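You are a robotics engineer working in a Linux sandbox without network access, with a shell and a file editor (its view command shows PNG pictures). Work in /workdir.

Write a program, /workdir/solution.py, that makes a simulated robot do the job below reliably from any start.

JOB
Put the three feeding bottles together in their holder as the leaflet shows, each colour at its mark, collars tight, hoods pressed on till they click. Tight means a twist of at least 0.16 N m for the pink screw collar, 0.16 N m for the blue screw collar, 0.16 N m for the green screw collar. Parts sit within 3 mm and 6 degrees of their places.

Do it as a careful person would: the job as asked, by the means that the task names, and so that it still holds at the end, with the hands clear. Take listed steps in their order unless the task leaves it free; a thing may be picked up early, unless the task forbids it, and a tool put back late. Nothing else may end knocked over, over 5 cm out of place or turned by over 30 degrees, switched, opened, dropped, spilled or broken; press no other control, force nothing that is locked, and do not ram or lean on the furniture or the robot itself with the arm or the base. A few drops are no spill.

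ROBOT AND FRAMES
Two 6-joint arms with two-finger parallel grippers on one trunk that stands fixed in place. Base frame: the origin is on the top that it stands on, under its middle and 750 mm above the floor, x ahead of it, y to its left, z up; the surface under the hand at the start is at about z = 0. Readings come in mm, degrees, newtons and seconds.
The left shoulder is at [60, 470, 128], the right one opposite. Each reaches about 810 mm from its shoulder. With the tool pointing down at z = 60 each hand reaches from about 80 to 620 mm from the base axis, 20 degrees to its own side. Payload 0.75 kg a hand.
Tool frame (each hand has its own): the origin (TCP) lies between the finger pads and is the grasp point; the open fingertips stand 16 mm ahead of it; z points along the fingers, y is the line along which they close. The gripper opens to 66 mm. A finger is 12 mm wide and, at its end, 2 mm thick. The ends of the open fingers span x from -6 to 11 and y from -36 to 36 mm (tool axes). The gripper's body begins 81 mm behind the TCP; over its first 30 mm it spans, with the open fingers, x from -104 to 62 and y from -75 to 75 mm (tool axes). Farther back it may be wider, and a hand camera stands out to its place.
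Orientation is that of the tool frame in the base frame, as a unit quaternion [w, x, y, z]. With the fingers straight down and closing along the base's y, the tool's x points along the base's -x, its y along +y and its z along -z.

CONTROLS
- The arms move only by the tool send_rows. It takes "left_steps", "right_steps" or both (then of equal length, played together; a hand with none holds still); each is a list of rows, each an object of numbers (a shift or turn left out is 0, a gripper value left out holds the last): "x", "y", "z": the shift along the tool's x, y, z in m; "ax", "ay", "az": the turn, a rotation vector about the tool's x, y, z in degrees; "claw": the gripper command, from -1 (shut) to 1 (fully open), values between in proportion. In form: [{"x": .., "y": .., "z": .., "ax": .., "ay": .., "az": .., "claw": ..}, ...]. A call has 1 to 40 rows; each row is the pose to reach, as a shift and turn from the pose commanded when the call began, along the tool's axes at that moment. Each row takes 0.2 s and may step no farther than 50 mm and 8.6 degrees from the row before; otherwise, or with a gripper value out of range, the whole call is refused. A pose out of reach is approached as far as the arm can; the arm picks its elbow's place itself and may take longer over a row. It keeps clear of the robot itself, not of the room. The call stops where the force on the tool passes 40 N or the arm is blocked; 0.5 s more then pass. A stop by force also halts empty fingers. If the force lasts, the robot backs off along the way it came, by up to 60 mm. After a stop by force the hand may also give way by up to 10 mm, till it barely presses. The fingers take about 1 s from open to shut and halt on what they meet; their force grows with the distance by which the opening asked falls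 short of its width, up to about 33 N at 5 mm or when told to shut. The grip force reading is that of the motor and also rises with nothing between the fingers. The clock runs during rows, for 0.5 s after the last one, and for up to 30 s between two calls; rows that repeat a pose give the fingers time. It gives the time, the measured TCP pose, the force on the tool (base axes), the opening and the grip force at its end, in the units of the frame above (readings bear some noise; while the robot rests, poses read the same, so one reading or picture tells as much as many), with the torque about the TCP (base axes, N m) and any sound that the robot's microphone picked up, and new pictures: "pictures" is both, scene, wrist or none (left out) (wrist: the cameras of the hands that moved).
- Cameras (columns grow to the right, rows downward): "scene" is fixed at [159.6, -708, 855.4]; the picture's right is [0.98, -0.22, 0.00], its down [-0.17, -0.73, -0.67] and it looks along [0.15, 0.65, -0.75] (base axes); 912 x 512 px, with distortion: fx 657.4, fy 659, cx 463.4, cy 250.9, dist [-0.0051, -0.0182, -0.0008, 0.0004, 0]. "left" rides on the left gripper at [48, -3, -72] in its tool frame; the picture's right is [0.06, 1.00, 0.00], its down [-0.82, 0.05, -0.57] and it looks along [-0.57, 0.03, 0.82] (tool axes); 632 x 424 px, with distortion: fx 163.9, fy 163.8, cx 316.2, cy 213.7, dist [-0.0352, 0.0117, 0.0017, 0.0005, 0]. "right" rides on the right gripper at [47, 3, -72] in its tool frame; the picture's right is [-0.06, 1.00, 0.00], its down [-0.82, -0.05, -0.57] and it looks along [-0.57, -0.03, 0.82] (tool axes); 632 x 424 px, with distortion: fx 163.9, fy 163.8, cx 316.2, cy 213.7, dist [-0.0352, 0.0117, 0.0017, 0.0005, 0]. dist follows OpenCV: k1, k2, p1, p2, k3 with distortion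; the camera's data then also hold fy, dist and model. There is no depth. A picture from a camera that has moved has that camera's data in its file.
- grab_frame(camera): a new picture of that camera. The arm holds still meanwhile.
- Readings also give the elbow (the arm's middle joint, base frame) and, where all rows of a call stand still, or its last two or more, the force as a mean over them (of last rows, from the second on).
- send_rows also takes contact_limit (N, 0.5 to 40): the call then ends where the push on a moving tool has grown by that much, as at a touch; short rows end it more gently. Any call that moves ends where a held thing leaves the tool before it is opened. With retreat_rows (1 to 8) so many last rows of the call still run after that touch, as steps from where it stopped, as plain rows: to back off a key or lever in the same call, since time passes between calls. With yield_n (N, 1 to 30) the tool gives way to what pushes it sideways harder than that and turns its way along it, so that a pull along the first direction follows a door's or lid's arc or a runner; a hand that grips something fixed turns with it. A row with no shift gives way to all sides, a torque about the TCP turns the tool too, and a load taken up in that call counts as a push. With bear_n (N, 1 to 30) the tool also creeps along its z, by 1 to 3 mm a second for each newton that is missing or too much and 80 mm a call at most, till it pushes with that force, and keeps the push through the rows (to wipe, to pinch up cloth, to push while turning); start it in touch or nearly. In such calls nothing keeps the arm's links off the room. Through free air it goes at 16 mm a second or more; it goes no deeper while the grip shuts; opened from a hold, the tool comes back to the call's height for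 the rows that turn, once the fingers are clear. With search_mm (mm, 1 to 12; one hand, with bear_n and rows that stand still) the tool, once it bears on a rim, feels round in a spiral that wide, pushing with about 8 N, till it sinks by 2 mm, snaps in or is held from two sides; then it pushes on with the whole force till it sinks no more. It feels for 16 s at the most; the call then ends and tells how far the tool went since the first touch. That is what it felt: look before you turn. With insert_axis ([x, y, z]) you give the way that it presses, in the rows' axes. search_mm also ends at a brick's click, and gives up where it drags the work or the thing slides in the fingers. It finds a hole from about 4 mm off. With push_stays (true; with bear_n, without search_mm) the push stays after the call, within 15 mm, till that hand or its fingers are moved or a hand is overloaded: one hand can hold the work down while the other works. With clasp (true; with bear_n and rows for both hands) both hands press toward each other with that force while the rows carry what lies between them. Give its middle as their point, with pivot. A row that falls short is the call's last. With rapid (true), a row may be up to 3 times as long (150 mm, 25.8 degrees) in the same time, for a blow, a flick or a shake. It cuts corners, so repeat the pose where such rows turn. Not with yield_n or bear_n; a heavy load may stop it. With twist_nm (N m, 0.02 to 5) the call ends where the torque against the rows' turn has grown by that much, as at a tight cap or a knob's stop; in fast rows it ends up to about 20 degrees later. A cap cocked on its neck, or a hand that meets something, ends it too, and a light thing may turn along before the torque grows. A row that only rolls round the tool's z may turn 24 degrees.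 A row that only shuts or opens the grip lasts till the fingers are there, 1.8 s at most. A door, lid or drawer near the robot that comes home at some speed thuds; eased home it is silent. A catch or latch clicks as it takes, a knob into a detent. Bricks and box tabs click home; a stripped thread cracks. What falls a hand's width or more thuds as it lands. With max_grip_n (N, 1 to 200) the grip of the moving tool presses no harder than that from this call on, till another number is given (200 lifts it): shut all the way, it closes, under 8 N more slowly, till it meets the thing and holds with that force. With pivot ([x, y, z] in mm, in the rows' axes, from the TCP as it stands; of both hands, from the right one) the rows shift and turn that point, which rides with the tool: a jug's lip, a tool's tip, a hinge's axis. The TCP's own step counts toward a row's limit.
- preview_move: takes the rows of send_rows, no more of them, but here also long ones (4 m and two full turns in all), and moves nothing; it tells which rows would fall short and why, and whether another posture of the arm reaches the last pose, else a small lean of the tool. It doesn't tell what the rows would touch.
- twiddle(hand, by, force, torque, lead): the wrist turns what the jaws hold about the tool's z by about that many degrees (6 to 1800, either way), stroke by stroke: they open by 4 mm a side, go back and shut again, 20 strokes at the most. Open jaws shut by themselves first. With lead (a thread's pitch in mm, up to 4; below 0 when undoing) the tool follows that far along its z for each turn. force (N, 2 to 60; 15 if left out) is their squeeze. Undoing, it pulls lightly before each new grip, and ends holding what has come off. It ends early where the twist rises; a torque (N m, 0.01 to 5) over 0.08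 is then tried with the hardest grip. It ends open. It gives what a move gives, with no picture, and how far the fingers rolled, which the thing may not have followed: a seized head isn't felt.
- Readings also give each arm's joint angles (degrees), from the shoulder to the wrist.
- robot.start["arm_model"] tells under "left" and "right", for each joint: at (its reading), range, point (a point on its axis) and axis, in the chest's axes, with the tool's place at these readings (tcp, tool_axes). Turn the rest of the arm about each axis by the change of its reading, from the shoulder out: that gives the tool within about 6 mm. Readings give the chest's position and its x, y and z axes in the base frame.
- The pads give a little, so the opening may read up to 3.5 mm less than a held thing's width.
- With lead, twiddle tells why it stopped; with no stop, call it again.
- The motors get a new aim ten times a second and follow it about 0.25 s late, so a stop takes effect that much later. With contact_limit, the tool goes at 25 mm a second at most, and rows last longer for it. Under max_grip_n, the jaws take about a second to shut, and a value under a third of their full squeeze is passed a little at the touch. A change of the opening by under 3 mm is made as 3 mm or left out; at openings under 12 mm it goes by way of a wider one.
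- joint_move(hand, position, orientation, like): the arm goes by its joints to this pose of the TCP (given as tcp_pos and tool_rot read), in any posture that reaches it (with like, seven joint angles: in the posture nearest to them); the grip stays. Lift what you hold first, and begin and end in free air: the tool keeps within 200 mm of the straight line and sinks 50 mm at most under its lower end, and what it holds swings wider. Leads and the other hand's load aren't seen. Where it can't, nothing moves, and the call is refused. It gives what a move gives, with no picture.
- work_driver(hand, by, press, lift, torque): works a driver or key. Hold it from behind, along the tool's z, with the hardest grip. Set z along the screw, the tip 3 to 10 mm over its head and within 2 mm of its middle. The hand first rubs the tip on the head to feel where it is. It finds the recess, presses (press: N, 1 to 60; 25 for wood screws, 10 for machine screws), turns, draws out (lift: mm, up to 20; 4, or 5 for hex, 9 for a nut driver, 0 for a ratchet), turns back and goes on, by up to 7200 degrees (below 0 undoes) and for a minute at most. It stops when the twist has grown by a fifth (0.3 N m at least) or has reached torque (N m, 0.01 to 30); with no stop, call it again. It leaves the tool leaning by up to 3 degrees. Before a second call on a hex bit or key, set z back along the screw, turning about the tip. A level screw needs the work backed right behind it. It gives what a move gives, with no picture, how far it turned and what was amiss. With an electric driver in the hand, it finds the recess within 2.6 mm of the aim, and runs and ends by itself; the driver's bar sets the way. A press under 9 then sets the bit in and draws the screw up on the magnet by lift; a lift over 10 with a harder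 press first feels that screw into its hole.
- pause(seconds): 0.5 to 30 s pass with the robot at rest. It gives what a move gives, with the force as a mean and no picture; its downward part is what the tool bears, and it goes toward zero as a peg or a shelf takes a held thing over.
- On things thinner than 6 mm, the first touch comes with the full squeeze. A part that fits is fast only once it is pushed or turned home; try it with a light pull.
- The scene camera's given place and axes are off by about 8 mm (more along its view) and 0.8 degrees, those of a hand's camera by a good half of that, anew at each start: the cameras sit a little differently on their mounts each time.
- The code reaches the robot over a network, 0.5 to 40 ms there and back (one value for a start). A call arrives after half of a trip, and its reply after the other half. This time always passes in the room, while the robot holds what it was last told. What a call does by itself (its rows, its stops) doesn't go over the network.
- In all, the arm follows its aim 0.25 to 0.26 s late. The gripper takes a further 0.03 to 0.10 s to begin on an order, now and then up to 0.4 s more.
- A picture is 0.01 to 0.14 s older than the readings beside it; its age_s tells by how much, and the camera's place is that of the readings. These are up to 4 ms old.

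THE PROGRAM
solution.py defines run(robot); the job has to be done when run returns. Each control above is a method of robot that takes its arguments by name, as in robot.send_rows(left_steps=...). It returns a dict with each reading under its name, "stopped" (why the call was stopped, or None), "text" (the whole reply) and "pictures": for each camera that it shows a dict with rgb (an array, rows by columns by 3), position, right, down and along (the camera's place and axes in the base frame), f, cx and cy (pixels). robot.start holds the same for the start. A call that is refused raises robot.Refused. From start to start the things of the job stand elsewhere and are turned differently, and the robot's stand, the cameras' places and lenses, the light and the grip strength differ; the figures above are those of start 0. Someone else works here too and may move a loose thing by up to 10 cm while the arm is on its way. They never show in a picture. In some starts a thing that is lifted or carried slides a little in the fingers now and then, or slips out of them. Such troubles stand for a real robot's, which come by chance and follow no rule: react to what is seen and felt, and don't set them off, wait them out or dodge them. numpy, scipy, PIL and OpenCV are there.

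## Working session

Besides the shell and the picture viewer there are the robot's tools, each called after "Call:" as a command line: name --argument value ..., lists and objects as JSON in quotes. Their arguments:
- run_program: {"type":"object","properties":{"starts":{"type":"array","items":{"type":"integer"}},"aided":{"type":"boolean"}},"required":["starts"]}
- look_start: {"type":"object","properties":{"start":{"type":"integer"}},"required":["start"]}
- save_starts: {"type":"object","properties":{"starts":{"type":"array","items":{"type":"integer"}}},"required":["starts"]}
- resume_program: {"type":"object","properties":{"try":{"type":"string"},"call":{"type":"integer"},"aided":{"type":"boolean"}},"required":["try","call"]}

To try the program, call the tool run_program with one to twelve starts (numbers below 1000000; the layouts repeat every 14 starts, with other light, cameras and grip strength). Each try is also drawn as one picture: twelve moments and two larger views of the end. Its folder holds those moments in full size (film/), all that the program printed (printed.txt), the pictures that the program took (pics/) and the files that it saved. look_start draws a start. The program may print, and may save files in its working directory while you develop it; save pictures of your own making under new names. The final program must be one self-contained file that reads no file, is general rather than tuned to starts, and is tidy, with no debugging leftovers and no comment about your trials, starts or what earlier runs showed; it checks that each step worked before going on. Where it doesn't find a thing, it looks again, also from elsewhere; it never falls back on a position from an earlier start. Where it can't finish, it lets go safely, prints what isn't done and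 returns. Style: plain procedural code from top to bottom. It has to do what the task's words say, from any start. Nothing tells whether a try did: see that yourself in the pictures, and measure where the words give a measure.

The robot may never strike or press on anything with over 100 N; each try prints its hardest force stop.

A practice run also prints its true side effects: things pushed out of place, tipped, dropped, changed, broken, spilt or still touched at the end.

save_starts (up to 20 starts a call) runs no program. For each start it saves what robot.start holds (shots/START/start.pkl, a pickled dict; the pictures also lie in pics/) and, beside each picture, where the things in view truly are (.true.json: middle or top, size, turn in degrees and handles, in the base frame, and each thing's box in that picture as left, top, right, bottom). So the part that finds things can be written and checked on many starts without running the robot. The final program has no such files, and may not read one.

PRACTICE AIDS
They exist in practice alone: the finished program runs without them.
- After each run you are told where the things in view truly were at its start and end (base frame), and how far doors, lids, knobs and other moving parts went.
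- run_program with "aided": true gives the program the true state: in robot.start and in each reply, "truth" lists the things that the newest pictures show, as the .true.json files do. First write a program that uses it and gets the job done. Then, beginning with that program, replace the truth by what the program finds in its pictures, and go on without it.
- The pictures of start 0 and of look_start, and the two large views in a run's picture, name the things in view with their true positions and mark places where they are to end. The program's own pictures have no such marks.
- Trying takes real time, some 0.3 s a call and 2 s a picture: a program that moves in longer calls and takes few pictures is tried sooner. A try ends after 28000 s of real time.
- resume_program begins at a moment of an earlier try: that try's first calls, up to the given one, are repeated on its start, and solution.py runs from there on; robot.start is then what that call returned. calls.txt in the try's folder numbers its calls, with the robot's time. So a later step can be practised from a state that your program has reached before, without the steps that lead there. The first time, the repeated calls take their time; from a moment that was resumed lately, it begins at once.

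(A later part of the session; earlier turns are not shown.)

```bash
cd /workdir && cat src/e_plan.py src/f_handle.py
```

```text
# ---------------------------------------------------------------- room for the hand

# Each solid as upright cylinders: radius, bottom, top.
SOLIDS = {'bottle': [(25.7, 0, 95), (20, 95, 112)], 'tube': [(5, 0, 48), (12, 48, 54), (19.5, 54, 62), (8, 62, 74)],
          'teat': [(19.4, 0, 2), (14.5, 2, 18), (6, 18, 39)], 'collar': [(24.9, 0, 25)], 'hood': [(23.7, 0, 42.5)],
          'post': [(10.5, 0, POST_TOP)], 'pocket': [(POCKET_OUTER, 0, POCKET_TOP), (55, 0, MARK_HEIGHT)],
          'base': [(106, 0, 24), (92, 0, 200)], 'trunk': [(65, 0, 900)]}
# The finger rail, the camera and the bracket behind it, by two corners in the tool's frame.
HAND_BOXES = [((-22, -75, -97), (22, 75, -73)), ((40, -10, -88), (58, 10, -68)), ((-104, -28, -135), (-55, 28, -92))]
ARM_RADIUS = 40.0
# The spot between the pads that takes a part, in the tool's frame.
PAD = np.array([2.3, 0.0, 12.0])
# For each kind: the height on it that the fingertips stay above, its width there, and the squeeze (N).
GRIPS = {'bottle': (100.0, 39.8, 20), 'tube': (64.0, 16.0, 15), 'teat': (5.5, 28.8, 4), 'collar': (4.5, 49.8, 20), 'hood': (6.0, 47.2, 12)}
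STEM_GRIP = (36.0, 9.8, 15)
# How much wider than a part the fingers open, how high the hand waits, and how far a part may sink when it is let go (mm).
FINGER_ROOM, HOVER, SET_DOWN_ROOM = 13.0, 55.0, 4.0


@functools.lru_cache(None)
def hand_points(opening):
    """Points all over the hand, in the tool's frame."""
    points = []
    for z in (16, 11, 5, -2, -10, -20, -32, -45, -59, -73):
        half, thick = min(5.1 + 0.36 * (16 - z), 27), min(1 + 0.47 * (16 - z), 24)
        points += [(PAD[0] + x, side * (opening / 2 + y), z) for side in (-1, 1) for x in np.linspace(-half, half, 5) for y in (0, thick)]
    for low, high in HAND_BOXES:
        points += itertools.product(*(np.linspace(a, b, int((b - a) / 18) + 2) for a, b in zip(low, high)))
    return np.array(points)


def part_points(part):
    """Points round the rims of a part."""
    ring = np.array([turn([0, 0, angle])[0] for angle in range(0, 360, 30)])
    rims = [ring * radius + height * UP for radius, bottom, top in SOLIDS[part['kind']] for height in np.linspace(bottom, top, 3)]
    return part['place'] + np.vstack(rims) @ part['rot'].T


def upright(kind, place):
    return {'kind': kind, 'colour': None, 'place': np.asarray(place, float), 'rot': np.eye(3)}


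def pocket_of(colour):
    return scene['holder']['place'] + scene['holder']['rot'] @ POCKETS[colour]


def obstacles(besides=None):
    """Everything that stands on the table."""
    posts = [upright('post', np.mean(hole, axis=0) * [1, 1, 0]) for hole in scene['holes'] if len(hole) > 1]
    return without(fitted_parts() + scene['loose'], besides) + posts + [upright('pocket', pocket_of(colour)) for colour in COLOURS]


def robot_solids():
    return [upright('base', arm['shoulder'] * [1, 1, 0]) for arm in arms.values()] + [upright('trunk', [-20, 0, 0])]


def gaps(points, things):
    """How far each point is from the nearest of the things; below 0 inside."""
    nearest = np.full(len(points), 999.0)
    for thing in things:
        local = (points - thing['place']) @ thing['rot']
        across = np.hypot(local[:, 0], local[:, 1])
        for radius, bottom, top in SOLIDS[thing['kind']]:
            out, over = across - radius, np.maximum(bottom - local[:, 2], local[:, 2] - top)
            nearest = np.minimum(nearest, np.where((out > 0) & (over > 0), np.hypot(out, over), np.maximum(out, over)))
    return nearest


def backed_off(pose, distance=HOVER):
    return pose[0] - pose[1][:, 2] * distance, pose[1]


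def raised(pose, height):
    return pose[0] + height * UP, pose[1]


def stretch_of(hand, places, ways):
    """The cost of how far the arm has to stretch, for TCP places and the fingers' directions."""
    wrists = places - ways * (LINKS[5, 2] + LINKS[6, 2])
    return np.maximum(np.linalg.norm(wrists - arms[hand]['shoulder'], axis=-1) - 535, 0) ** 2 / 600


def forearm_points(hand, pose):
    """Points along the middle of the forearm and the wrist."""
    joints = chain(hand, solve_joints(hand, *pose))[2]
    return np.vstack([np.linspace(joints[2], joints[4], 8), np.linspace(joints[4], backed_off(pose, 100 + ARM_RADIUS)[0], 3)])


def room_along(hand, poses):
    """The least gap that the arm and the part in its hand leave to the things on the table, over these poses."""
    held, things = arms[hand]['held'], obstacles()
    if any(joints_for(hand, *pose) is None for pose in poses):
        return -np.inf
    body = np.vstack([hand_points(held['width']), part_points(held)])
    forearm = np.vstack([forearm_points(hand, pose) for pose in poses])
    return min(gaps(np.vstack([place + body @ rot.T for place, rot in poses]), things).min(), gaps(forearm, things).min() - ARM_RADIUS)


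def hardship(hand, pose, opening, things, rise):
    """How awkward it is for the hand to come to a pose and leave it: stretched, twisted, cramped or over unknown ground."""
    way = [pose, backed_off(pose, 20), backed_off(pose), raised(pose, 20), raised(pose, rise)]
    q = joints_for(hand, *pose)
    if q is None or abs(q[5]) > 160 or joints_for(hand, *way[2]) is None or joints_for(hand, *way[4]) is None:
        return np.inf
    body, forearm = hand_points(opening) @ pose[1].T, forearm_points(hand, pose)
    points = np.vstack([body + place for place, _ in way] + [forearm])
    thickness = np.r_[np.zeros(len(points) - len(forearm)), np.full(len(forearm), ARM_RADIUS)]
    gap = (gaps(points, things) - thickness).min()
    ground = points[:, 2] - thickness - MAT * (into_mat(points) > -2)
    gap = min(gap, (ground + np.where(np.linalg.norm(points - pose[0], axis=1) < 35 + opening / 2, 10, -5)).min())
    if gap < 2.5 or ground.min() < 1.5:
        return np.inf
    low, high = scene['area']
    beyond = max(0, (body + pose[0] - np.r_[high, 999])[:, :2].max(), low[1] - (body + pose[0])[:, 1].min())
    twist = (q[3] / 70) ** 4 + (q[5] / 190) ** 4 + max(0, 30 - q[4]) ** 2 / 150 + abs(q[5] - read_joints(hand, reading)[5]) / 700
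    return max(0, 12 - gap) ** 2 / 12 + 6 / gap + (beyond / 20) ** 2 + twist + stretch_of(hand, pose[0], pose[1][:, 2])


def tried_in_vain(pose):
    """The cost of a pose for being like those at which a grasp has failed."""
    return sum(6 * np.exp(-(length(pose[0] - place) / 25) ** 2 - (length(turn_vector(pose[1] @ rot.T)) / 35) ** 2)
               for place, rot in scene['mishaps'])


def best_of(hand, options, things, rise=HOVER):
    """The cheapest of the options: each has a tool pose, an opening and a cost of its own. None if none will do."""
    best = None
    spot = options[0]['pose'][0]
    things = [thing for thing in things + robot_solids() if length((thing['place'] - spot)[:2]) < 330]
    for option in options:
        option['least'] = option['cost'] + stretch_of(hand, option['pose'][0], option['pose'][1][:, 2])
    for option in sorted(options, key=lambda option: option['least']):
        if option['least'] > (best['total'] - 0.2 if best else 60):
            break
        awkward = hardship(hand, option['pose'], option['opening'], things, rise) + tried_in_vain(option['pose'])
        if option['cost'] + awkward < (best['total'] if best else np.inf):
            best = dict(option, hand=hand, hardship=awkward, total=option['cost'] + awkward)
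    return best


def levelled(part):
    """The same part, turned about its axis so that its y is level."""
    axis = part['rot'][:, 2]
    return dict(part, rot=turn([0, 0, np.degrees(np.arctan2(axis[1], axis[0]))]) @ turn([0, tilt_of(part), 0]))


def tool_for(part, held, spin=0.0):
    """The tool pose at which a held part has the given pose, turned about its own axis by the spin."""
    return compose((part['place'], part['rot'] @ turn([0, 0, spin])), invert((held['place'], held['rot'])))


def slant_cost(rot):
    return (angle_between(rot[:, 2], -UP) / 30) ** 2 + (rot[2, 1] / 0.4) ** 2


def plan_grasp(hand, part, to_fit):
    """The best way to take a part: so that it can be fitted, or else only to lay it elsewhere."""
    tilt, options = tilt_of(part), []
    widest = min(62, (16 if to_fit else 32) + tilt) if to_fit or part['kind'] in ('bottle', 'tube', 'teat') else 32 + tilt
    holds = [(GRIPS[part['kind']], angle) for angle in range(0, int(widest) + 1, 6 if widest < 70 else 12)]
    if part['kind'] == 'tube' and not to_fit and tilt > 45:
        holds = [(STEM_GRIP, angle) for angle in range(45, 136, 10)]
    level = levelled(part)
    for (lowest, width, squeeze), angle in holds:
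        for signed in {angle, -angle}:
            rot = turn([0, signed, 0]) @ DOWN
            height = lowest + 4 * abs(rot[2, 2]) + 5.5 * abs(rot[0, 2]) if width > STEM_GRIP[1] else lowest - 4
            held = dict(part, place=PAD - rot[:, 2] * height, rot=rot, width=width, squeeze=squeeze, tries=2 * to_fit)
            for spin in range(0, 360, 12):
                pose = tool_for(level, held, spin)
                cost = slant_cost(pose[1]) + (max(0, angle - (0 if to_fit else max(0, tilt - 45) + 45 * (tilt > 45))) / 28) ** 2
                options.append({'pose': pose, 'held': held, 'opening': min(width + FINGER_ROOM, FULL_OPENING), 'cost': cost})
    return best_of(hand, options, obstacles(part))


def plan_release(hand, target, rise):
    """The best tool pose for setting the held part down as the target stands."""
    held = arms[hand]['held']
    poses = [tool_for(target, held, spin) for spin in range(0, 360, 8)]
    opening = min(held['width'] + FINGER_ROOM, FULL_OPENING)
    beside = [thing for thing in obstacles() if length((thing['place'] - target['place'])[:2]) > 8]
    options = [{'pose': raised(pose, SET_DOWN_ROOM), 'opening': opening, 'cost': slant_cost(pose[1])} for pose in poses]
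    best = best_of(hand, options, beside, rise)
    return best and dict(best, pose=raised(best['pose'], -SET_DOWN_ROOM))


def plan_resting_place(hand):
    """A free, flat spot for the held part from where the left hand can take it on; the part as it will lie there."""
    held = arms[hand]['held']
    in_hand = angle_between(held['rot'][:, 2], -UP)
    tilt = RESTING_TILTS['tube'][1] if held['kind'] == 'tube' else 0 if in_hand < 66 else 90
    radius = RADII[held['kind']] if tilt == 0 else HEIGHTS[held['kind']] / 2 + 10
    low, high = scene['area']
    spots = np.array(list(itertools.product(np.arange(100, high[0] - 60, 8), np.arange(low[1] + 40, high[1] - 40, 8), [MAT + 3])))
    room, inside = gaps(spots, obstacles() + robot_solids()) - radius, into_mat(spots)
    costs = np.maximum(0, 45 - room) ** 2 / 200 + np.where(inside > 0, np.maximum(0, radius + 4 - inside) / 6, 2.5)
    costs += sum(stretch_of(each, spots + 20 * UP, -UP) for each in {hand, 'left'}) + np.linalg.norm(spots - tool_pose(hand)[0], axis=1) / 400
    costs += np.maximum(0, 230 - np.linalg.norm((spots - arms['left']['shoulder'])[:, :2], axis=1)) / 20
    between_arms = (np.abs(spots[:, 1]) < 90) & (spots[:, 0] < 330)
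    costs[(room < 12) | ~((inside > 0.8 * radius) | ((inside < -radius - 8) & between_arms))] = np.inf
    plans = []
    while costs.min() < 40 and (len(plans) < 3 or costs.min() < min(plan[0] for plan in plans) - 4):
        k = costs.argmin()
        for heading in range(0, 360, 45 if tilt else 360):
            part = dict(held, place=np.zeros(3), rot=turn([0, 0, heading]) @ turn([0, tilt, 0]))
            part['place'] = (spots[k] - middle_of(part)) * [1, 1, 0] + (MAT * (inside[k] > 0) - lowest_of(part)) * UP
            release = plan_release(hand, part, HOVER)
            onward = release and plan_grasp('left', part, True)
            if onward:
                plans.append((costs[k] + release['total'] + onward['total'], len(plans), part))
        costs[np.linalg.norm(spots - spots[k], axis=1) < 30] = np.inf
    if not plans:
        raise Trouble('there is no free spot for the %s' % held['kind'])
    return min(plans)[2]


def within_reach(hand, pose):
    """The pose, lowered as far as it takes for the arm to reach it with ease."""
    for drop in range(0, 150, 5):
        if joints_for(hand, *raised(pose, 12 - drop)) is not None:
            return raised(pose, -drop)
    return pose


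def travel(hand, place, rot, opening=None):
    """Go to a pose over the top of all that is on the way. Loose things get a wide berth, as they may have been moved."""
    start, held = tool_pose(hand), arms[hand]['held']
    body = np.vstack([hand_points(FULL_OPENING)] + ([part_points(held)] if held else []))
    far = length((place - start[0])[:2]) > 60
    points = np.vstack([np.r_[spot[:2], 0] + body @ turned.T for spot, turned in [start] + swing_path(hand, start, (place, rot))])
    height = (135 if any(map(lacking, SORTS)) else 70) - points[:, 2].min() if far else 0
    for thing in obstacles():
        rims = part_points(thing)
        berth = np.ptp(rims[:, :2], axis=0).max() / 2 + (100 if far and 'moves' in thing else 20)
        near = np.linalg.norm((points - rims.mean(0))[:, :2], axis=1) < berth
        if near.any():
            height = max(height, rims[:, 2].max() + (22 if far else 10) - points[near, 2].min())
    over_start, over_end = (raised(pose, max(0, height - pose[0][2])) for pose in (start, (place, rot)))
    over_start, over_end = (max(within_reach(hand, over), pose, key=lambda each: each[0][2])
                            for over, pose in ((over_start, start), (over_end, (place, rot))))
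    if over_start[0][2] > start[0][2] + 4:
        move(hand, *over_start)
    across = swing_path(hand, tool_pose(hand), over_end)
    follow(hand, [within_reach(hand, raised(pose, max(0, height - pose[0][2]))) for pose in across[:-1]] + across[-1:], opening)
    if over_end[0][2] > place[2] + 1:
        move(hand, place, rot, 30)


# ---------------------------------------------------------------- keeping track of things

# The outlines of these parts hardly show a tilt of so many degrees.
VAGUE_TILTS = {'collar': 4.0, 'hood': 10.0}


def carried(view):
    held = arms[view['hand']]['held']
    return [moved_by(view['tool'], held)] if held else []


def as_resting(part):
    """A loose part as it must be standing if it is all but upright on the table, and how sure that is."""
    level = MAT if part['place'][2] > MAT / 2 else 0.0
    if tilt_of(part) < max(5, VAGUE_TILTS.get(part['kind'], 0)) and abs(part['place'][2] - level) < 4:
        return dict(part, place=np.r_[middle_of(part)[:2], level], rot=np.eye(3)), doubt(4, 0.8, 0.7)
    return part, doubt(4, 2.5, 4)


def check_loose(view, focus=None):
    """Check the loose parts near the hand against a picture. Those that aren't there any more are struck off."""
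    note_holes(view)
    gone = False
    for part in list(scene['loose']):
        if part is focus or length(middle_of(part) - view['camera'][0]) < 240:
            others = without(all_things(), part) + carried(view)
            expected, prior = as_resting(part)
            found = fit(expected, [view], prior, 8, others)
            there = found['support'] > 0.4 and found['support'] + filling(found, [view], others) > 1.0
            if there and (part is focus or length(difference(part, found)[:3]) > 4):
                part.update(found)
            elif not there and (part is focus or found['seen'] > 0.7):
                scene.update(loose=without(scene['loose'], part), missed_at=part['place'])
                gone = True
    if gone:
        take_stock([view], SURE + 0.08)
    if focus and not any(part is focus for part in scene['loose']):
        raise Trouble('the %s is not where it was' % name_of(focus))


def check_holder(view):
    """Measure the holder anew; what stands in it goes along."""
    old, others = scene['holder'], fitted_parts() + scene['loose'] + carried(view)
    holder = fit(old, [view], doubt(4, 1, 0.3, 2), 8, others)
    if holder['support'] < 0.45:
        holder = find_holder(view, carried(view))
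    if not holder:
        raise Trouble('the holder is not where it was')
    scene['holder'] = dict(holder, place=holder['place'] * [1, 1, 0], rot=swing(holder['rot'][:, 2], UP) @ holder['rot'])
    for colour, stack in scene['stacks'].items():
        for part in stack:
            part['place'] = pocket_of(colour) + part['place'][2] * UP


def check_held(view):
    """Measure how the held part, which the fingers may have squashed, lies in the hand. Tells whether it was made out."""
    arm = arms[view['hand']]
    squash = np.array([1, min(1, (view['opening'] + 1.2) / arm['held']['width']), 1])
    expected = dict(moved_by(view['tool'], arm['held']), squash=squash)
    for reach in (8, 16):
        found = fit(expected, [view], doubt([4, 1], 4, [2, 8], 2, view['tool'][1]), reach)
        if found['support'] > 0.55:
            break
    if found['support'] < 0.4:
        arm['held']['tries'] = 0
        return False
    if length(difference(expected, found)[3:]) < VAGUE_TILTS.get(found['kind'], 0):
        found = fit(expected, [view], doubt([4, 1], 4, 0.3, 2, view['tool'][1]), reach)
    arm['held'] = dict(moved_by(invert(view['tool']), found), squash=1.0)
    return True


def make_way_for(hand):
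    other = HANDS[1 - HANDS.index(hand)]
    if length(tool_pose(other)[0] - parking(other)[0]) > 30:
        travel(other, *parking(other))


def search():
    """Look for the lacking parts: first round the place where one was last missed, then all over the table."""
    x, y = np.clip(scene['missed_at'][:2], *scene['area'])
    spots = [(x, y), (x, y + 110), (x, y - 110)] + sorted(itertools.product((190, 380), range(-300, 600, 170)), key=lambda s: abs(s[1] - y))
    for spot in spots:
        hand, views = 'left' if spot[1] > 0 else 'right', []
        make_way_for(hand)
        for heading in (90, -30, -150):
            poses = [looking_at(hand, np.r_[spot, 10], heading * side_of(hand), lean, 225) for lean in (0, 20, -20)]
            for pose in [pose for pose in poses if joints_for(hand, *raised(pose, 15)) is not None][:1]:
                travel(hand, *pose, FULL_OPENING)
                views.append(look(hand))
                check_loose(views[-1])
        take_stock(views)
        if not any(map(lacking, SORTS)):
            return
    scene['patience'] -= PATIENCE // 2
    raise Trouble('not to be found: ' + ', '.join(name_of({'kind': sort[0], 'colour': sort[1]}) for sort in SORTS if lacking(sort)))


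# ---------------------------------------------------------------- picking up and putting down

def name_of(part):
    return ' '.join(filter(None, (part['colour'], part['kind'])))


def aligned(rot, held, target):
    """The tool pose, turned as little as may be from the given rotation, at which the held part lies on the target."""
    rot = swing(rot @ held['rot'][:, 2], target['rot'][:, 2]) @ rot
    return target['place'] - rot @ held['place'], rot


def close_in(hand, pose, way, distance, near=9.0):
    """Come gently to a pose along a direction, lining up at that distance and again when near."""
    for back in (distance, near):
        stage = pose[0] + way * back, pose[1]
        if back < distance and not ease_to(hand, *stage):
            return False
        settle(hand, *stage, within=1.5 if back == distance else 0.8)
    return ease_to(hand, *pose)


def take(grasp, part):
    """Pick a loose part up."""
    hand, held = grasp['hand'], grasp['held']
    make_way_for(hand)
    scene['mishaps'].append(grasp['pose'])
    travel(hand, *backed_off(grasp['pose']), grasp['opening'])
    check_loose(look(hand), part)
    pose = aligned(grasp['pose'][1], held, as_resting(part)[0] if tilt_of(part) < 3 else part)
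    if length(pose[0] - grasp['pose'][0]) > 8 or hardship(hand, pose, grasp['opening'], obstacles(part), HOVER) > grasp['hardship'] + 5:
        raise Trouble('things have moved round the %s' % name_of(part))
    if not close_in(hand, pose, -pose[1][:, 2], HOVER - 10):
        raise Trouble('the way to the %s is blocked' % name_of(part))
    settle(hand, *pose, within=1.8, tries=2)
    if not any(0.65 * held['width'] < grip(hand, 0, held['squeeze']) < held['width'] + 3 for _ in range(2)):
        grip(hand, grasp['opening'])
        raise Trouble('the fingers have missed the %s' % name_of(part))
    scene.update(loose=without(scene['loose'], part), mishaps=scene['mishaps'][:-1])
    arms[hand]['held'] = dict(held, taken_at=pose)
    move(hand, *raised(pose, HOVER), 12)
    check_held(look(hand))


def hover_beside(hand, pose, spot):
    """Bring the held part over a pose. On the way, look at a spot below from so far aside that the camera sees it past the part."""
    sights = part_points(arms[hand]['held']) - arms[hand]['mount'][0]
    eye, past = pose[0] + pose[1] @ arms[hand]['mount'][0], pose[1] @ [(sights[:, 0] / sights[:, 2]).max() + 0.18, 0, 1]
    aside = spot - eye - past * (spot[2] - eye[2]) / min(past[2], -0.2)
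    aside[2] = 0
    aside *= min(1, 90 / length(aside))
    choices = sorted(itertools.product((1, 0.75, 0.5, 0.25), range(0, 121, 20)), key=lambda choice: choice[1] - 240 * choice[0])
    ways = ([(pose[0] + k * aside + lift * UP, pose[1]) for k in np.linspace(share, 0, 7)] for share, lift in choices)
    way = next((way for way in ways if room_along(hand, way) > 12), [within_reach(hand, pose)])
    travel(hand, *way[0])
    view = look(hand)
    move(hand, *way[-1])
    return view


def let_go(hand):
    """Open the fingers and draw them back. Gives the part as it was left."""
    pose, held = tool_pose(hand), arms[hand]['held']
    arms[hand]['held'] = None
    grip(hand, min(held['width'] + FINGER_ROOM, FULL_OPENING))
    move(hand, *backed_off(pose), 14)
    return moved_by(pose, held)


def put_aside(hand):
    """Put the held part down on a free spot from where the left hand can take it."""
    make_way_for(hand)
    target = plan_resting_place(hand)
    release = plan_release(hand, target, HOVER)
    view = hover_beside(hand, raised(release['pose'], HOVER - 10), middle_of(target))
    check_held(view)
    check_loose(view)
    if gaps(part_points(target), obstacles()).min() < 5:
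        raise Trouble('the spot for the %s is taken' % name_of(target))
    pose = aligned(release['pose'][1], arms[hand]['held'], target)
    if not close_in(hand, raised(pose, -1), UP, 35) and tool_pose(hand)[0][2] > pose[0][2] + 10:
        raise Trouble('the spot for the %s is blocked' % name_of(target))
    part = dict(let_go(hand), moves=target.get('moves', 0) + 1)
    scene['loose'].append(part)
    check_loose(look(hand), part)


def put_back(hand):
    """Put the held part down where it was taken from."""
    pose = arms[hand]['held']['taken_at']
    make_way_for(hand)
    travel(hand, *raised(pose, HOVER))
    close_in(hand, pose, UP, HOVER - 10)
    let_go(hand)
```

```bash
cd /workdir && cat src/g_job.py; cat dev.py; cat off.py
```

```text
# ---------------------------------------------------------------- assembling

# The kinds in the leaflet's order, with the height of each one's foot when it is set on and when it is home.
SEATS = {'bottle': (11.0, 11.0), 'tube': (63.0, 63.0), 'teat': (125.0, 125.0), 'collar': (115.5, 111.0), 'hood': (132.0, 130.0)}
KINDS = list(SEATS)
# How far above its seat a part may first touch and may be let go, and how much too high a seated part looks from close by (mm).
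FIRST_TOUCHES = {'bottle': 21.0, 'tube': 9.0, 'teat': 10.0, 'collar': 11.5}
SHORTFALLS = {'bottle': 10.0, 'tube': 10.0, 'teat': 7.0, 'collar': 14.0, 'hood': 3.0}
LOOKS_HIGH = 2.5
# The twist (N m) that proves a collar tight, and the wrist's reading at the beginning of a stroke.
PROOF, WOUND_BACK = 0.19, 160.0


def top_of(colour):
    return max([POCKET_TOP] + [part['place'][2] + HEIGHTS[part['kind']] for part in scene['stacks'][colour]])


def seated(kind, colour, home=False):
    """A part as it sits on the bottle of that colour. Below 'sunk' it is hidden in what holds it."""
    sunk = {'bottle': POCKET_TOP + 4, 'tube': SEATS['bottle'][1] + HEIGHTS['bottle'] - 1}.get(kind, 0)
    return dict(upright(kind, pocket_of(colour) + SEATS[kind][home] * UP), colour=None if kind in ('tube', 'teat') else colour, sunk=sunk,
                fast=home or kind not in ('collar', 'hood'), joined=home, checks=0)


def measure_seated(part, views, prior, reach=8):
    """Fit a part in the holder to the views. Of the parts under it, only the teat in a collar hides any of it."""
    others = [other for other in fitted_parts() + scene['loose']
              if length((other['place'] - part['place'])[:2]) > 15 or (other['kind'], part['kind']) == ('teat', 'collar')]
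    return fit(part, views, prior, reach, others + carried(views[0]))


def pointing_down(hand, place, roll):
    """The pose straight down at a place with the wrist's last joint at this reading."""
    arm = arms[hand]
    return place, downward(arm['axes'][5, 2] * (solve_joints(hand, place, DOWN)[5] - arm['offsets'][5] - roll))


def leaning(part, lean, heading):
    """A seated part as it would stand if its bottle leaned in the pocket."""
    rot, pivot = turn(turn([0, 0, heading]) @ [0, lean, 0]), np.r_[part['place'][:2], POCKET_TOP / 2]
    return dict(part, place=pivot + rot @ (part['place'] - pivot), rot=rot)


def judge_seated(part, views):
    """The part as the views show it, and whether that is in its place."""
    found = measure_seated(part, views, doubt(4, 5, 6))
    if found['support'] < 0.55:
        guesses = [part] + [leaning(part, lean, heading) for lean in (7, 14) for heading in range(0, 360, 420 // lean)]
        found = max([found] + [measure_seated(guess, views, doubt(4, 5, 6), 16) for guess in guesses],
                    key=lambda each: each['support'] - tilt_of(each) / 150)
    if tilt_of(found) < VAGUE_TILTS.get(part['kind'], 0) and length(difference(part, found)[:2]) < 8:
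        found = measure_seated(dict(part, place=part['place'] + middle_of(found) - middle_of(part)), views, doubt(4, 5, 0.5), 4)
    off = found['place'] - part['place'] + (found['rot'][:, 2] - UP) * HEIGHTS[part['kind']] * 0.8
    return found, found['support'] > 0.45 and length(off[:2]) < 3.5 and abs(off[2] - LOOKS_HIGH) < 4.5 and tilt_of(found) < 6


def straighten(part, found):
    """Take a collar or hood as it was seen and ease it into its place, with the bottle that may hang on it."""
    lowest, _, squeeze = GRIPS[part['kind']]
    held = {'place': (lowest + FINGERTIP) * UP, 'rot': DOWN}
    lean = unit((found['rot'][:, 2] + (middle_of(found) - middle_of(part)) / 100) * [1, 1, 0])
    ends = [aligned(downward(np.degrees(np.arctan2(lean[1], lean[0])) + side), held, part) for side in (-90, 90)]
    end = min(ends, key=lambda pose: abs(solve_joints('left', *pose)[5]))
    start = raised(aligned(end[1], held, found), -LOOKS_HIGH)
    travel('left', *backed_off(start), FULL_OPENING)
    if close_in('left', start, -start[1][:, 2], HOVER - 10):
        try:
            grip('left', 0, squeeze)
            move('left', *raised(start, 4), 3)
            for past, lift in ((3, 7), (3, 3)):
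                move('left', end[0] - past * lean + lift * UP, end[1], 3)
            ease_to('left', *end)
        finally:
            grip('left', FULL_OPENING)
    move('left', *backed_off(tool_pose('left')), 14)


def inspect(colour):
    """Look from two sides at the topmost part on a bottle. If it is out of place, straighten it or count it as loose or lost."""
    stack = scene['stacks'][colour]
    part, roll = stack[-1], np.clip(read_joints('left', reading)[5], -WOUND_BACK, WOUND_BACK)
    over = np.r_[part['place'][:2], top_of(colour) + 45]
    make_way_for('left')
    if length(tool_pose('left')[0] - over) > 35:
        travel('left', *pointing_down('left', over, roll), FULL_OPENING)
    views = [look('left')]
    travel('left', *pointing_down('left', over, roll - np.copysign(110, roll)), FULL_OPENING)
    views.append(look('left'))
    found, sits = judge_seated(part, views)
    if not sits:
        check_holder(views[-1])
        found, sits = judge_seated(part, views)
    if sits:
        part.update(checks=abs(part['checks']) + 1, seen_at=found['place'][2])
        if part['seen_at'] > part.get('loose_at', np.inf) - 2:
            part['fast'] = False
            raise Trouble('the %s has not gone down its thread' % name_of(part))
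        return
    near = found['support'] > 0.45 and length(difference(part, found)[:3]) < 50 and tilt_of(found) < 25
    if near and (part['kind'] == 'collar' or part['joined']):
        straighten(part, found)
    elif not part['joined']:
        stack.pop()
        scene['missed_at'] = found['place']
        scene['loose'] += [dict(found, moves=2)] * (found['support'] > 0.45)
    raise Trouble('the %s does not sit in its place' % name_of(part))


def hook_on(pose, target, rise):
    """Bring the held hood down aslant and aside, so that its low edge catches round the collar's ring; then right it."""
    side = unit(pose[1][:, 0] * [1, 1, 0])
    side *= -np.sign(side @ (target['place'] - arms['left']['shoulder']))
    stages = [dict(target, place=target['place'] + side * aside + lift * UP, rot=turn(np.cross(UP, side) * lean))
              for aside, lean, lift in ((4, 12, 7), (-2, 12, 7), (-2, 0, -0.5), (0, 0, -1.5))]
    way = [aligned(pose[1], arms['left']['held'], stage) for stage in stages]
    if close_in('left', way[0], UP, rise - 7):
        for stage in way[1:]:
            move('left', *stage, 3)


def set_on(colour):
    """Set the part in the left hand on its place."""
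    kind, stack = arms['left']['held']['kind'], scene['stacks'][colour]
    arms['left']['held']['tries'] -= 1
    rise = top_of(colour) - SEATS[kind][0] + 12
    release = plan_release('left', seated(kind, colour), rise)
    if not release:
        raise Trouble('there is no way to the place of the %s' % kind)
    make_way_for('left')
    view = hover_beside('left', raised(release['pose'], rise + 12), pocket_of(colour) + top_of(colour) * UP)
    if not check_held(view):
        raise Trouble('the %s does not lie in the hand as it should' % kind)
    check_holder(view)
    target = seated(kind, colour)
    if stack:
        under = measure_seated(stack[-1], [view], doubt(1.5, 0.7, 0.5), 4)
        if under['support'] > 0.45:
            target['place'][:2] = middle_of(under)[:2]
        elif stack[-1]['checks'] == 1:
            stack[-1]['checks'] = -1
            raise Trouble('the %s on the %s bottle is not to be seen' % (stack[-1]['kind'], colour))
    pose, clicks = aligned(release['pose'][1], arms['left']['held'], target), scene['clicks']
    if kind == 'hood':
        hook_on(pose, target, rise)
    else:
        close_in('left', raised(pose, -1.5), UP, rise, FIRST_TOUCHES[kind] + 5)
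    clicked = kind == 'hood' and scene['clicks'] > clicks
    if tool_pose('left')[0][2] > pose[0][2] + SHORTFALLS[kind] and not clicked:
        move('left', *raised(pose, rise), 12)
        raise Trouble('the %s does not go onto its place' % kind)
    stack.append(dict(seated(kind, colour), joined=clicked))
    let_go('left')


def roll_rows(degrees, step):
    count = int(np.ceil(abs(degrees) / step))
    return [{'az': degrees * (k + 1) / count} for k in range(count)]


def at_collar(colour, foot):
    """The pose for taking a collar whose foot is at that height, with the wrist wound back."""
    return pointing_down('left', pocket_of(colour) + (foot + GRIPS['collar'][0] + FINGERTIP) * UP, WOUND_BACK)


def ease_off():
    """Take the left hand's push off the way it came."""
    send('left', [{}] * 6, bear_n=2)


def tighten(colour):
    """Screw a collar down till it has twice withstood the twist. The push keeps the bottle from turning in its pocket."""
    stack, (foot, home), proofs = scene['stacks'][colour], SEATS['collar'], 0
    travel('left', *backed_off(at_collar(colour, foot)), FULL_OPENING)
    check_holder(look('left'))
    if not close_in('left', at_collar(colour, foot), UP, HOVER - 10):
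        raise Trouble('the way to the %s collar is blocked' % colour)
    for stroke, push in enumerate((10, 18, 18, 20, 23, 26)):
        if stroke:
            send('left', roll_rows(read_joints('left', reading)[5] - WOUND_BACK, 23))
        settle('left', *at_collar(colour, max(home, foot - 2.6 * stroke)), within=1.2)
        if abs(grip('left', 0) - GRIPS['collar'][1]) > 4:
            grip('left', FULL_OPENING)
            raise Trouble('the fingers have missed the %s collar' % colour)
        rows = [{}] * 4 + (roll_rows(315, 20) if stroke == 0 else roll_rows(315, 9) if stroke == 1 else roll_rows(120, 5))
        proofs += 'torque' in send('left', rows, bear_n=push, twist_nm=PROOF)
        ease_off()
        grip('left', FULL_OPENING)
        if proofs == 2:
            stack[-1] = dict(seated('collar', colour, True), loose_at=stack[-1].get('loose_at', stack[-1]['seen_at']))
            break
    move('left', *backed_off(tool_pose('left')), 14)
    if proofs < 2:
        raise Trouble('the %s collar does not get tight' % colour)


def press_on(colour):
    """Press a hood down with the fingertips, harder and harder, till it clicks."""
    stack, rot = scene['stacks'][colour], pointing_down('left', pocket_of(colour) + 200 * UP, 0)[1]
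    pose = stack[-1]['place'] + (HEIGHTS['hood'] + FINGERTIP + 2) * UP - rot @ [PAD[0], 0, 0], rot
    travel('left', *raised(pose, 22), 14)
    close_in('left', pose, UP, 20)
    clicks, shift = scene['clicks'], np.zeros(3)
    for push in (4, 9, 14, 19, 25, 31):
        now = tool_pose('left')
        back = np.clip((pose[0] - now[0]) * [1, 1, 0], -2, 2)
        send('left', [row_between(now, (now[0] + back, now[1]))] * 7, bear_n=push, push_stays=True)
        shift += back
        if scene['clicks'] > clicks:
            break
    send('left', [row_between(pose, (pose[0] - shift * k / 4, rot)) for k in (1, 2, 3, 4, 4, 4)], bear_n=2)
    send('left', [{'z': -0.01 * k} for k in (1, 2, 3, 4)])
    if scene['clicks'] == clicks and not stack[-1]['joined']:
        stack[-1]['checks'] = -1
        raise Trouble('the %s hood has not clicked' % colour)
    stack[-1] = seated('hood', colour, True)


# ---------------------------------------------------------------- the job

def fetch(kind, colours):
    """Take up the handiest part of a kind for the left hand to fit, or else one that has to be laid ready for it."""
    parts = [part for part in scene['loose'] if part['kind'] == kind and part['colour'] in colours + [None]]
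    grasps = [(plan_grasp('left', part, True), part) for part in parts]
    grasps = [(grasp, part) for grasp, part in grasps if grasp and grasp['hardship'] < 2 + 5 * part['moves']]
    grasps = grasps or [(plan_grasp(hand, part, False), part) for part in parts for hand in HANDS]
    grasps = [(grasp, part) for grasp, part in grasps if grasp]
    if not grasps:
        scene.update(loose=without(scene['loose'], parts[0]), missed_at=parts[0]['place'])
        raise Trouble('the %s cannot be taken as it seems to lie' % name_of(parts[0]))
    take(*min(grasps, key=lambda pair: pair[0]['total']))


def is_done(stack, level):
    return len(stack) > level and stack[level]['fast'] and stack[level]['checks'] > 0


def work_left():
    """Each kind of part that some bottles still lack, with their colours, in the leaflet's order."""
    lacks = [(kind, [colour for colour in COLOURS if not is_done(scene['stacks'][colour], level)]) for level, kind in enumerate(KINDS)]
    return [(kind, colours) for kind, colours in lacks if colours]


def take_next_step():
    kind, colours = work_left()[0]
    holding = [hand for hand in HANDS if arms[hand]['held']]
    unchecked = [colour for colour, stack in scene['stacks'].items() if stack and stack[-1]['checks'] <= 0]
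    unfastened = [colour for colour in colours if len(scene['stacks'][colour]) > KINDS.index(kind)]
    if scene['mats'] is None:
        survey()
    elif holding and arms[holding[0]]['held']['tries'] > 0 and not unchecked:
        set_on(arms['left']['held']['colour'] or colours[0])
    elif holding:
        put_aside(holding[0])
    elif unchecked:
        inspect(unchecked[0])
    elif unfastened:
        (tighten if kind == 'collar' else press_on)(unfastened[0])
    elif any(map(lacking, SORTS)):
        search()
    else:
        fetch(kind, colours)


def lift_clear(hand):
    send(hand, [{}] * 2)
    pose = tool_pose(hand)
    if pose[0][2] < 200:
        move(hand, *within_reach(hand, raised(pose, 40)), 14)


def attempt(step, *arguments):
    """Take a step, and tell whether it went without trouble."""
    try:
        step(*arguments)
        return True
    except Exception as trouble:
        print(trouble)
        return False


def work():
    """Take step after step until the job is done, or too many setbacks have come without any headway."""
    most = 0
    while work_left() and scene['patience'] > 0:
        if not attempt(take_next_step):
            scene['patience'] -= 1
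            for hand in HANDS:
                attempt(lift_clear, hand)
        done = sum(is_done(stack, level) for stack in scene['stacks'].values() for level in range(len(KINDS)))
        if done > most:
            most, scene['patience'] = done, PATIENCE


def run(the_robot):
    set_up(the_robot)
    work()
    if not work_left():
        # A last look at each bottle, as the work on its neighbours may have disturbed it.
        for stack in scene['stacks'].values():
            stack[-1]['checks'] = 0
        work()
    for hand in HANDS:
        if arms[hand]['held']:
            attempt(put_back, hand)
        attempt(travel if scene['holder'] else swing_to, hand, *parking(hand))
    for kind, colours in work_left():
        print('Not done: fitting the %s for %s' % (kind, ', '.join(colours)))
import sys, glob, time, pickle, traceback, os, copy, resource
sys.path.insert(0,'/workdir')
_src=os.environ.get('SRC','/workdir/src')
for _f in sorted(glob.glob(_src+'/*.py')): exec(compile(open(_f).read(),_f,'exec'))
from rec import Rec
cv2.setNumThreads(1)
np.set_printoptions(precision=1,suppress=True,linewidth=250)
_log=[None];_base=[0]
def P(*a):
    if _log[0] is None: _log[0]=open('trace.txt','w')
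    print('[%d %.0fs]'%(_base[0]+len(robot.log)-1,reading['time']),*a,file=_log[0],flush=True)
def brief(t): return '%s %s t%.1f s%.2f/%.2f'%(name_of(t),middle_of(t),tilt_of(t),t.get('support',0),t.get('seen',0))
def true_of(t):
    tr=[x for x in (robot.truth or []) if x['name'].endswith(t['kind']) and (not t['colour'] or x['name'].startswith(t['colour']))]
    if not tr: return ''
    x=min(tr,key=lambda x:length(np.array(x['centre'])-middle_of(t)));return 'TRUE %s t%d y%d'%([int(v) for v in x['centre']],x['tilt'],x['yaw'])
def err_of(t):
    tr=[x for x in (robot.truth or []) if x['name'].endswith(t['kind']) and (not t['colour'] or x['name'].startswith(t['colour']))]
    if not tr: return ''
    x=min(tr,key=lambda x:length(np.array(x['centre'])-middle_of(t)));return 'ERR %s t%.0f/%d'%(middle_of(t)-x['centre'],tilt_of(t),x['tilt'])
def traced(name,before=None,after=None):
    f=globals()[name]
    def g(*a,**k):
        s=before(*a,**k) if before else None
        r=f(*a,**k)
        if after: after(s,r,*a,**k)
        return r
    globals()[name]=g
traced('take',lambda g,p:P('TAKE',g['hand'],brief(p),'a%.0f h%.1f tries%d'%(angle_between(g['held']['rot'][:,2],-UP),g['hardship'],g['held']['tries']),true_of(p)))
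traced('set_on',lambda c:P('SET',c))
traced('put_aside',lambda h:P('ASIDE',h))
traced('tighten',lambda c:P('TIGHTEN',c))
traced('press_on',lambda c:P('PRESS',c))
traced('search',lambda:P('SEARCH',[s for s in SORTS if lacking(s)],scene['missed_at']))
def attempt(step,*a):
    try: step(*a);return True
    except Trouble as t: print(t);P('TROUBLE',t)
    except Exception as t: traceback.print_exc(file=sys.stdout);P('TROUBLE CRASH',repr(t))
    return False
traced('straighten',lambda p,f:P('STRAIGHTEN',brief(f),true_of(f)))
traced('grip',None,lambda s,r,h,o,f=200:o==0 and P('   grip',r,reading[h+'_gripper_force']))
traced('check_held',lambda v:dict(arms[v['hand']]['held']),lambda s,r,v:P('   held',difference(s,arms[v['hand']]['held']),'s%.2f/%.2f'%(arms[v['hand']]['held']['support'],arms[v['hand']]['held']['seen']) if r else 'NOT SEEN',err_of(carried(v)[0]),'w%.1f'%v['opening']))
traced('check_holder',lambda v:dict(scene['holder']),lambda s,r,v:P('   holder',difference(s,scene['holder']),'s%.2f/%.2f'%(scene['holder']['support'],scene['holder']['seen'])))
traced('measure_seated',None,lambda s,r,p,vs,*a:P('   seated',name_of(p),len(vs),difference(p,r),'s%.2f/%.2f'%(r['support'],r['seen']),true_of(r) if len(vs)>1 else ''))
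def _cl(s,r,v,f=None):
    if f: P('   look',difference(s[0],f),brief(f),err_of(f))
    for p in s[1]:
        if not any(p is q for q in scene['loose']): P('   GONE',brief(p),true_of(p))
traced('check_loose',lambda v,f=None:(f and dict(f),list(scene['loose'])),_cl)
traced('take_stock',lambda *a:len(scene['loose']),lambda s,r,*a:[P('   found',brief(p),'%.2f'%p['score'],true_of(p)) for p in scene['loose'][s:]])
traced('settle',lambda *a,**k:len(robot.log),lambda s,r,h,p,rot,**k:P('   settle',len(robot.log)-s,tool_pose(h)[0]-p,turn_vector(tool_pose(h)[1]@rot.T)) if len(robot.log)-s>2 else 0)
traced('ease_to',lambda *a:len(robot.log),lambda s,r,h,p,rot:P('   ease',len(robot.log)-s,r,tool_pose(h)[0]-p,reading[h+'_force'],'STOP' if reading['stopped'] else ''))
traced('send',None,lambda s,r,h,rows,**o:('bear_n' in o or 'heard' in reading['text']) and P('     bear',o.get('bear_n'),tool_pose(h)[0],reading[h+'_force'],'Mz',reading[h+'_moment'][2],'q6 %.0f'%read_joints(h,reading)[5],r[:60],[l for l in reading['text'].split('\n') if 'heard' in l] or ''))
def _save():
    pickle.dump((arms,scene),open('state_%d.pkl'%(_base[0]+len(robot.log)-1),'wb'))
traced('take_next_step',_save)
traced('survey',None,lambda s,r:[P(h,arms[h]['offsets'],arms[h]['mount_error']) for h in HANDS])
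_run=run
def run(r):
    t0=time.time();r=Rec(r)
    if os.path.exists('/workdir/resume.txt') and r.start['time']>0:
        f=open('/workdir/resume.txt').read().strip();a,s=pickle.load(open(f,'rb'));_base[0]=int(f.split('_')[-1][:-4])
        def _set_up(x):
            global robot
            robot=x;reading.update(x.start);arms.update(a);scene.update(clicks=0,mishaps=[]);scene.update(s);scene['patience']=PATIENCE
            for p in fitted_parts(): p.setdefault('joined',p['fast'] and p['kind'] in('collar','hood'));p.setdefault('seen_at',p.get('seen'))
        globals().update(set_up=_set_up)
    try: _run(r)
    except Exception: traceback.print_exc(file=sys.stdout)
    print('sim %.0f real %.0f cpu %.0f calls %d mem %d'%(reading['time'],time.time()-t0,time.process_time(),len(r.log),resource.getrusage(0).ru_maxrss//1024))
    r.save()
"""Offline helpers: load the program's functions and a recorded run."""
import glob, pickle, sys, time
for _f in sorted(glob.glob(__import__('os').environ.get('SRC','/workdir/src')+'/*.py')): exec(compile(open(_f).read(),_f,'exec'))
import data
from sheet import sheet
np.set_printoptions(precision=2,suppress=True,linewidth=200)
class Fake: pass
def open_run(run,sel=None):
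    log,pics=data.load(run)
    r=Fake();r.start=dict(log[0]);r.start['pictures']=log[0]['pics']
    if 'arm_model' not in r.start: r.start['arm_model']=pickle.load(open('/workdir/shots/0/start.pkl','rb'))['arm_model']
    set_up(r)
    return log,[p for p in pics if p['name']!='scene']
def view_of(p):
    reading.update(p['state']);v=make_view(p['name'],p,p['state'][p['name']+'_grip_width']);v['rgb']=p['rgb'];v['no']=p['no'];v['truth']=p['truth'];return v
def from_truth(t):
    n=t['name'].split();kind={'tube':'tube'}.get(n[-1],n[-1]);col=n[0] if n[0] in COLOURS else None
    if kind=='holder': return dict(kind=kind,colour=None,place=np.array(t['centre'])*[1,1,0],rot=turn([0,0,t['yaw']]))
    if kind not in PROFILES: return None
    return dict(kind=kind,colour=col,place=np.array(t['centre'])-HEIGHTS[kind]/2*UP,rot=np.eye(3),tilt=t['tilt'])
def overlay(v,things,s=3,box=None,others=(),pad=25,edges=True):
    im=cv2.resize(v['rgb'][:,:,::-1],None,fx=s,fy=s,interpolation=cv2.INTER_CUBIC);allp=[]
    for t in things:
        e=find_edges(v,t,2.5,[o for o in others if o is not t])
        if not e: continue
        allp.append(e['pixels'])
        for u,i,sc,o in zip(e['pixels'],e['inner'],e['scores'],e['offsets']):
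            good=(sc*np.exp(-.5*(o/.8)**2)).sum()>.15
            cv2.circle(im,(int(((u[0]+.5)*s-.5)*16),int(((u[1]+.5)*s-.5)*16)),18,((255,255,0) if good else (255,0,255)) if i else ((0,255,0) if good else (0,0,255)),-1,cv2.LINE_AA,4)
    if box=='auto' and allp:
        c=np.vstack(allp);m=(c.min(0)+c.max(0))/2;h=max(np.ptp(c,axis=0).max()/2+8,pad);box=np.r_[np.maximum(m-h,0),m+h]
        return cv2.resize(im[int(box[1]*s):int(box[3]*s),int(box[0]*s):int(box[2]*s)],(300,300),interpolation=cv2.INTER_AREA)
    if box is not None and not isinstance(box,str): im=im[int(box[1]*s):int(box[3]*s),int(box[0]*s):int(box[2]*s)]
    return im
def shot_view(i,hand):
    s=pickle.load(open(f'/workdir/shots/{i}/start.pkl','rb'));r=Fake();r.start=s;set_up(r)
    v=make_view(hand,s['pictures'][hand],s[hand+'_grip_width']);v['rgb']=s['pictures'][hand]['rgb'];v['no']=i;return v
def calibrated(run,n=20):
    """views of a run with the survey calibration (cached)"""
    import os
    log,pics=open_run(run);V=[view_of(p) for p in pics];f=f'/workdir/cache/{run}.pkl'
    if os.path.exists(f):
        a,lm=pickle.load(open(f,'rb'))
        for h in HANDS: arms[h].update(a[h])
    else:
        views=[];lm=[]
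        for v in (V[2:n] if run!='004' else [v for v in V if v['tool'][0][2]>140 and v['no']<125 and v['opening']>65]): add_landmarks(v,views,lm)
        refine_calibration(views,lm);pickle.dump((arms,lm),open(f,'wb'))
    for v,p in zip(V,pics): aim_view(v);v['state']=p['state']
    return V,lm
def rectify(v,origin,ex,ey,box,s=4,grid=10,gain=1):
    xs=np.arange(box[0],box[2],1/s);ys=np.arange(box[3],box[1],-1/s)
    P=origin+xs[None,:,None]*ex+ys[:,None,None]*ey
    uv=project(v,P).astype(np.float32);im=cv2.remap(v['rgb'][:,:,::-1].copy(),uv,None,cv2.INTER_CUBIC)
    if gain!=1: im=(255*(im/255.)**(1/gain)).astype(np.uint8)
    o=im.copy()
    for x in range(int(np.ceil(box[0]/grid))*grid,int(box[2]),grid):
        cv2.line(o,(int((x-box[0])*s),0),(int((x-box[0])*s),len(ys)),(0,255,255) if x else (0,0,255),1);cv2.putText(im,str(x),(int((x-box[0])*s)+1,10),0,.35,(0,255,255));cv2.putText(o,str(x),(int((x-box[0])*s)+1,10),0,.35,(0,255,255))
    for y in range(int(np.ceil(box[1]/grid))*grid,int(box[3]),grid):
        cv2.line(o,(0,int((box[3]-y)*s)),(len(xs),int((box[3]-y)*s)),(0,255,255) if y else (0,0,255),1);cv2.putText(im,str(y),(1,int((box[3]-y)*s)-1),0,.35,(0,255,255));cv2.putText(o,str(y),(1,int((box[3]-y)*s)-1),0,.35,(0,255,255))
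    return cv2.addWeighted(im,.7,o,.3,0)
def brief(t): return '%s %s %s t%.1f s%.2f %.2f'%(t['kind'],t['colour'],t['place'],tilt_of(t),t.get('support',0),t.get('score',0))
def run_views(run):
    """all hand views of a dev run, with its final calibration; each has its call number 'n'"""
    d=sorted(glob.glob(f'/workdir/runs/{run}*'))[0]
    log,pics=open_run(run)
    st={int(f.split('_')[-1][:-4]):f for f in glob.glob(d+'/state_*.pkl')}
    a,s=pickle.load(open(st[min(k for k in st if k>0)],'rb'));arms.update(a);scene.update(s)
    ns=[e['n'] for e in log for c in e['pics'] if c!='scene'];out={}
    for n,p in zip(ns,pics): out[n]=p
    class L(dict):
        def __missing__(k,n): return view_of(out[n])
    V=L();V.calls=sorted(out);V.log=log
    def state(n):
        a,s=pickle.load(open(st[max(k for k in st if k<=n)],'rb'));scene.update(s)
        for h in HANDS: arms[h].update(a[h])
    V.state=state
    return V
```

```bash
cd /workdir && ls runs | tail -15; cat runs/026_start207/trace.txt | cut -c1-220 | head -60; cat t13.py; cat t12.py
```

```text
024_start120
024_start136
025_start113
026_start200
026_start201
026_start202
026_start203
026_start204
026_start205
026_start206
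026_start207
026_start208
026_start209
026_start210
026_start211
[39 96s]    found pink hood [ 384.5 -123.5   29. ] t0.1 s0.86/1.00 0.90 TRUE [383, -125, 29] t0 y-94
[39 96s]    found blue hood [ 379.4 -197.8   28.8] t1.0 s0.88/1.00 0.89 TRUE [378, -200, 29] t0 y-94
[39 96s]    found green hood [389.9 -48.7  28.5] t0.4 s0.84/1.00 0.86 TRUE [388, -50, 29] t0 y-94
[39 96s]    found pink collar [ 307.3 -188.7   21.9] t0.5 s0.81/1.00 0.83 TRUE [306, -191, 21] t0 y82
[39 96s]    found teat [ 226.  -166.1   27.8] t0.3 s0.86/1.00 0.82 TRUE [224, -169, 28] t0 y167
[39 96s]    found green collar [ 295.3 -117.3   22.1] t0.1 s0.82/1.00 0.82 TRUE [293, -119, 21] t0 y-94
[39 96s]    found teat [ 189.6 -103.7   27.6] t0.7 s0.81/1.00 0.80 TRUE [187, -106, 28] t0 y-85
[39 96s]    found blue bottle [374.4 371.6  63.3] t0.3 s0.74/1.00 0.79 TRUE [370, 370, 64] t0 y-90
[39 96s]    found blue collar [300.8 -42.6  21.5] t0.5 s0.80/1.00 0.74 TRUE [298, -44, 21] t0 y-94
[39 96s]    found tube [160.  351.7  13.8] t75.7 s0.77/1.00 0.73 TRUE [156, 350, 13] t76 y59
[39 96s]    found green bottle [374.6 521.3  63.8] t0.7 s0.64/1.00 0.68 TRUE [370, 520, 64] t0 y-90
[39 96s]    found pink bottle [342.6 449.7  62.7] t0.7 s0.65/1.00 0.67 TRUE [338, 448, 64] t0 y-77
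[39 96s]    found teat [234.8 -15.1  27.8] t0.3 s0.59/1.00 0.64 TRUE [232, -17, 28] t0 y14
[39 96s]    found tube [212.6 466.1  19.5] t74.4 s0.61/1.00 0.61 TRUE [207, 464, 19] t72 y166
[39 96s] left [ 1.3  0.4 -0.1 -2.9 -1.5  1.8] [-0.1  2.6 -3.9 -0.5  0.5  0. ]
[39 96s] right [ 0.1  0.1 -0.5  0.9 -0.4  5.8] [ 3.7  4.5 -2.3 -0.4 -0.4 -0.1]
[39 96s] SEARCH [('tube', None)] [280.   0.   0.]
[131 368s] TROUBLE not to be found: tube
[133 371s] SEARCH [('tube', None)] [280.   0.   0.]
[226 622s] TROUBLE not to be found: tube
__name__='x'
exec(open("t12.py").read())
cv2.setNumThreads(1)
for run in sys.argv[1:]:
    vs,parts=survey_set(run);t0=time.time()
    found=find_parts(vs,SORTS,[scene['holder']]);txt=[];used=set();sc={}
    for p in parts:
        m=[(k,f) for k,f in enumerate(found) if sort_of(f)==sort_of(p) and length(middle_of(f)-middle_of(p))<15]
        if not m: txt.append('MISS %s t%d'%(name_of(p),p['tilt']));continue
        k,f=m[0];used.add(k);sc.setdefault(p['kind'],[]).append(f['score'])
        if abs(tilt_of(f)-p['tilt'])>8: txt.append('TILT %s %d/%d %.2f'%(name_of(p),tilt_of(f),p['tilt'],f['score']))
    fp=sorted([f for k,f in enumerate(found) if k not in used],key=lambda f:-f['score'])[:2]
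    print(run[-8:],' '.join('%s %d'%(k[:4],100*min(sc.get(k,[0]))) for k in SEATS),txt,'FP',['%s %d,%d %.2f'%(name_of(f),*f['place'][:2],f['score']) for f in fp if f['score']>.55],'%.0fs'%(time.time()-t0),flush=True)
exec(open("off.py").read())
import os
def survey_set(run):
    V=run_views(run);ns=[n for n in V.calls if 0<n<=39]
    for h in HANDS: arms[h]['whites']=[]
    [V[n] for n in ns];vs=[V[n] for n in ns]
    tr={}
    for e in V.log[:40]:
        for t in e.get('truth') or []: tr[(t['name'],tuple(np.round(np.array(t['centre'])/8)))]=t
    parts=[p for p in map(from_truth,tr.values()) if p]
    hold=[p for p in parts if p['kind']=='holder'][0]
    T=compose((scene['holder']['place'],scene['holder']['rot']),invert((hold['place'],hold['rot'])))
    if length(turn_vector(T[1]))>30: T=(scene['holder']['place']-hold['place'],np.eye(3))
    return vs,[moved_by(T,p) for p in parts if p['kind']!='holder']
if __name__=='__main__':
  for run in sys.argv[1:]:
    vs,parts=survey_set(run);out={}
    for p in parts:
        if p['tilt']>5: continue
        p=fit(p,best_views(p,vs),doubt(3,1,1),8,without(parts,p))
        for v in best_views(p,vs,4):
            eye=v['camera'][0];o=project(v,p['place']+round_outline(p,(eye-p['place'])@p['rot'])[0]@p['rot'].T);g=pixel_grid(v,o.min(0),o.max(0))
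            if len(g)<50: continue
            c=np.all([covers(p,v,rays_through(v,g+d)) for d in ((1.5,0),(-1.5,0),(0,1.5),(0,-1.5))],0)
            if c.sum()>10: out.setdefault((tint_of(p),v['hand'][0]),[]).append(sample(v['image'],g[c]))
    print(run,'white',[np.median(arms[h]['whites'],0) for h in HANDS])
    for k in (('cream','l'),('amber','l'),('amber','r'),('pale pink','l'),('pink','r')):
        if k in out:
            hsv=cv2.cvtColor(np.vstack(out[k])[None],cv2.COLOR_RGB2HSV)[0];hsv[:,0]=(hsv[:,0]+100)%360-100
            q=np.percentile(hsv,(10,50,90),axis=0)
            print('   %-10s'%k[0],k[1],'h %d %d %d'%tuple(q[:,0]),' s %.2f %.2f %.2f'%tuple(q[:,1]),' v %.2f %.2f %.2f'%tuple(q[:,2]))
```

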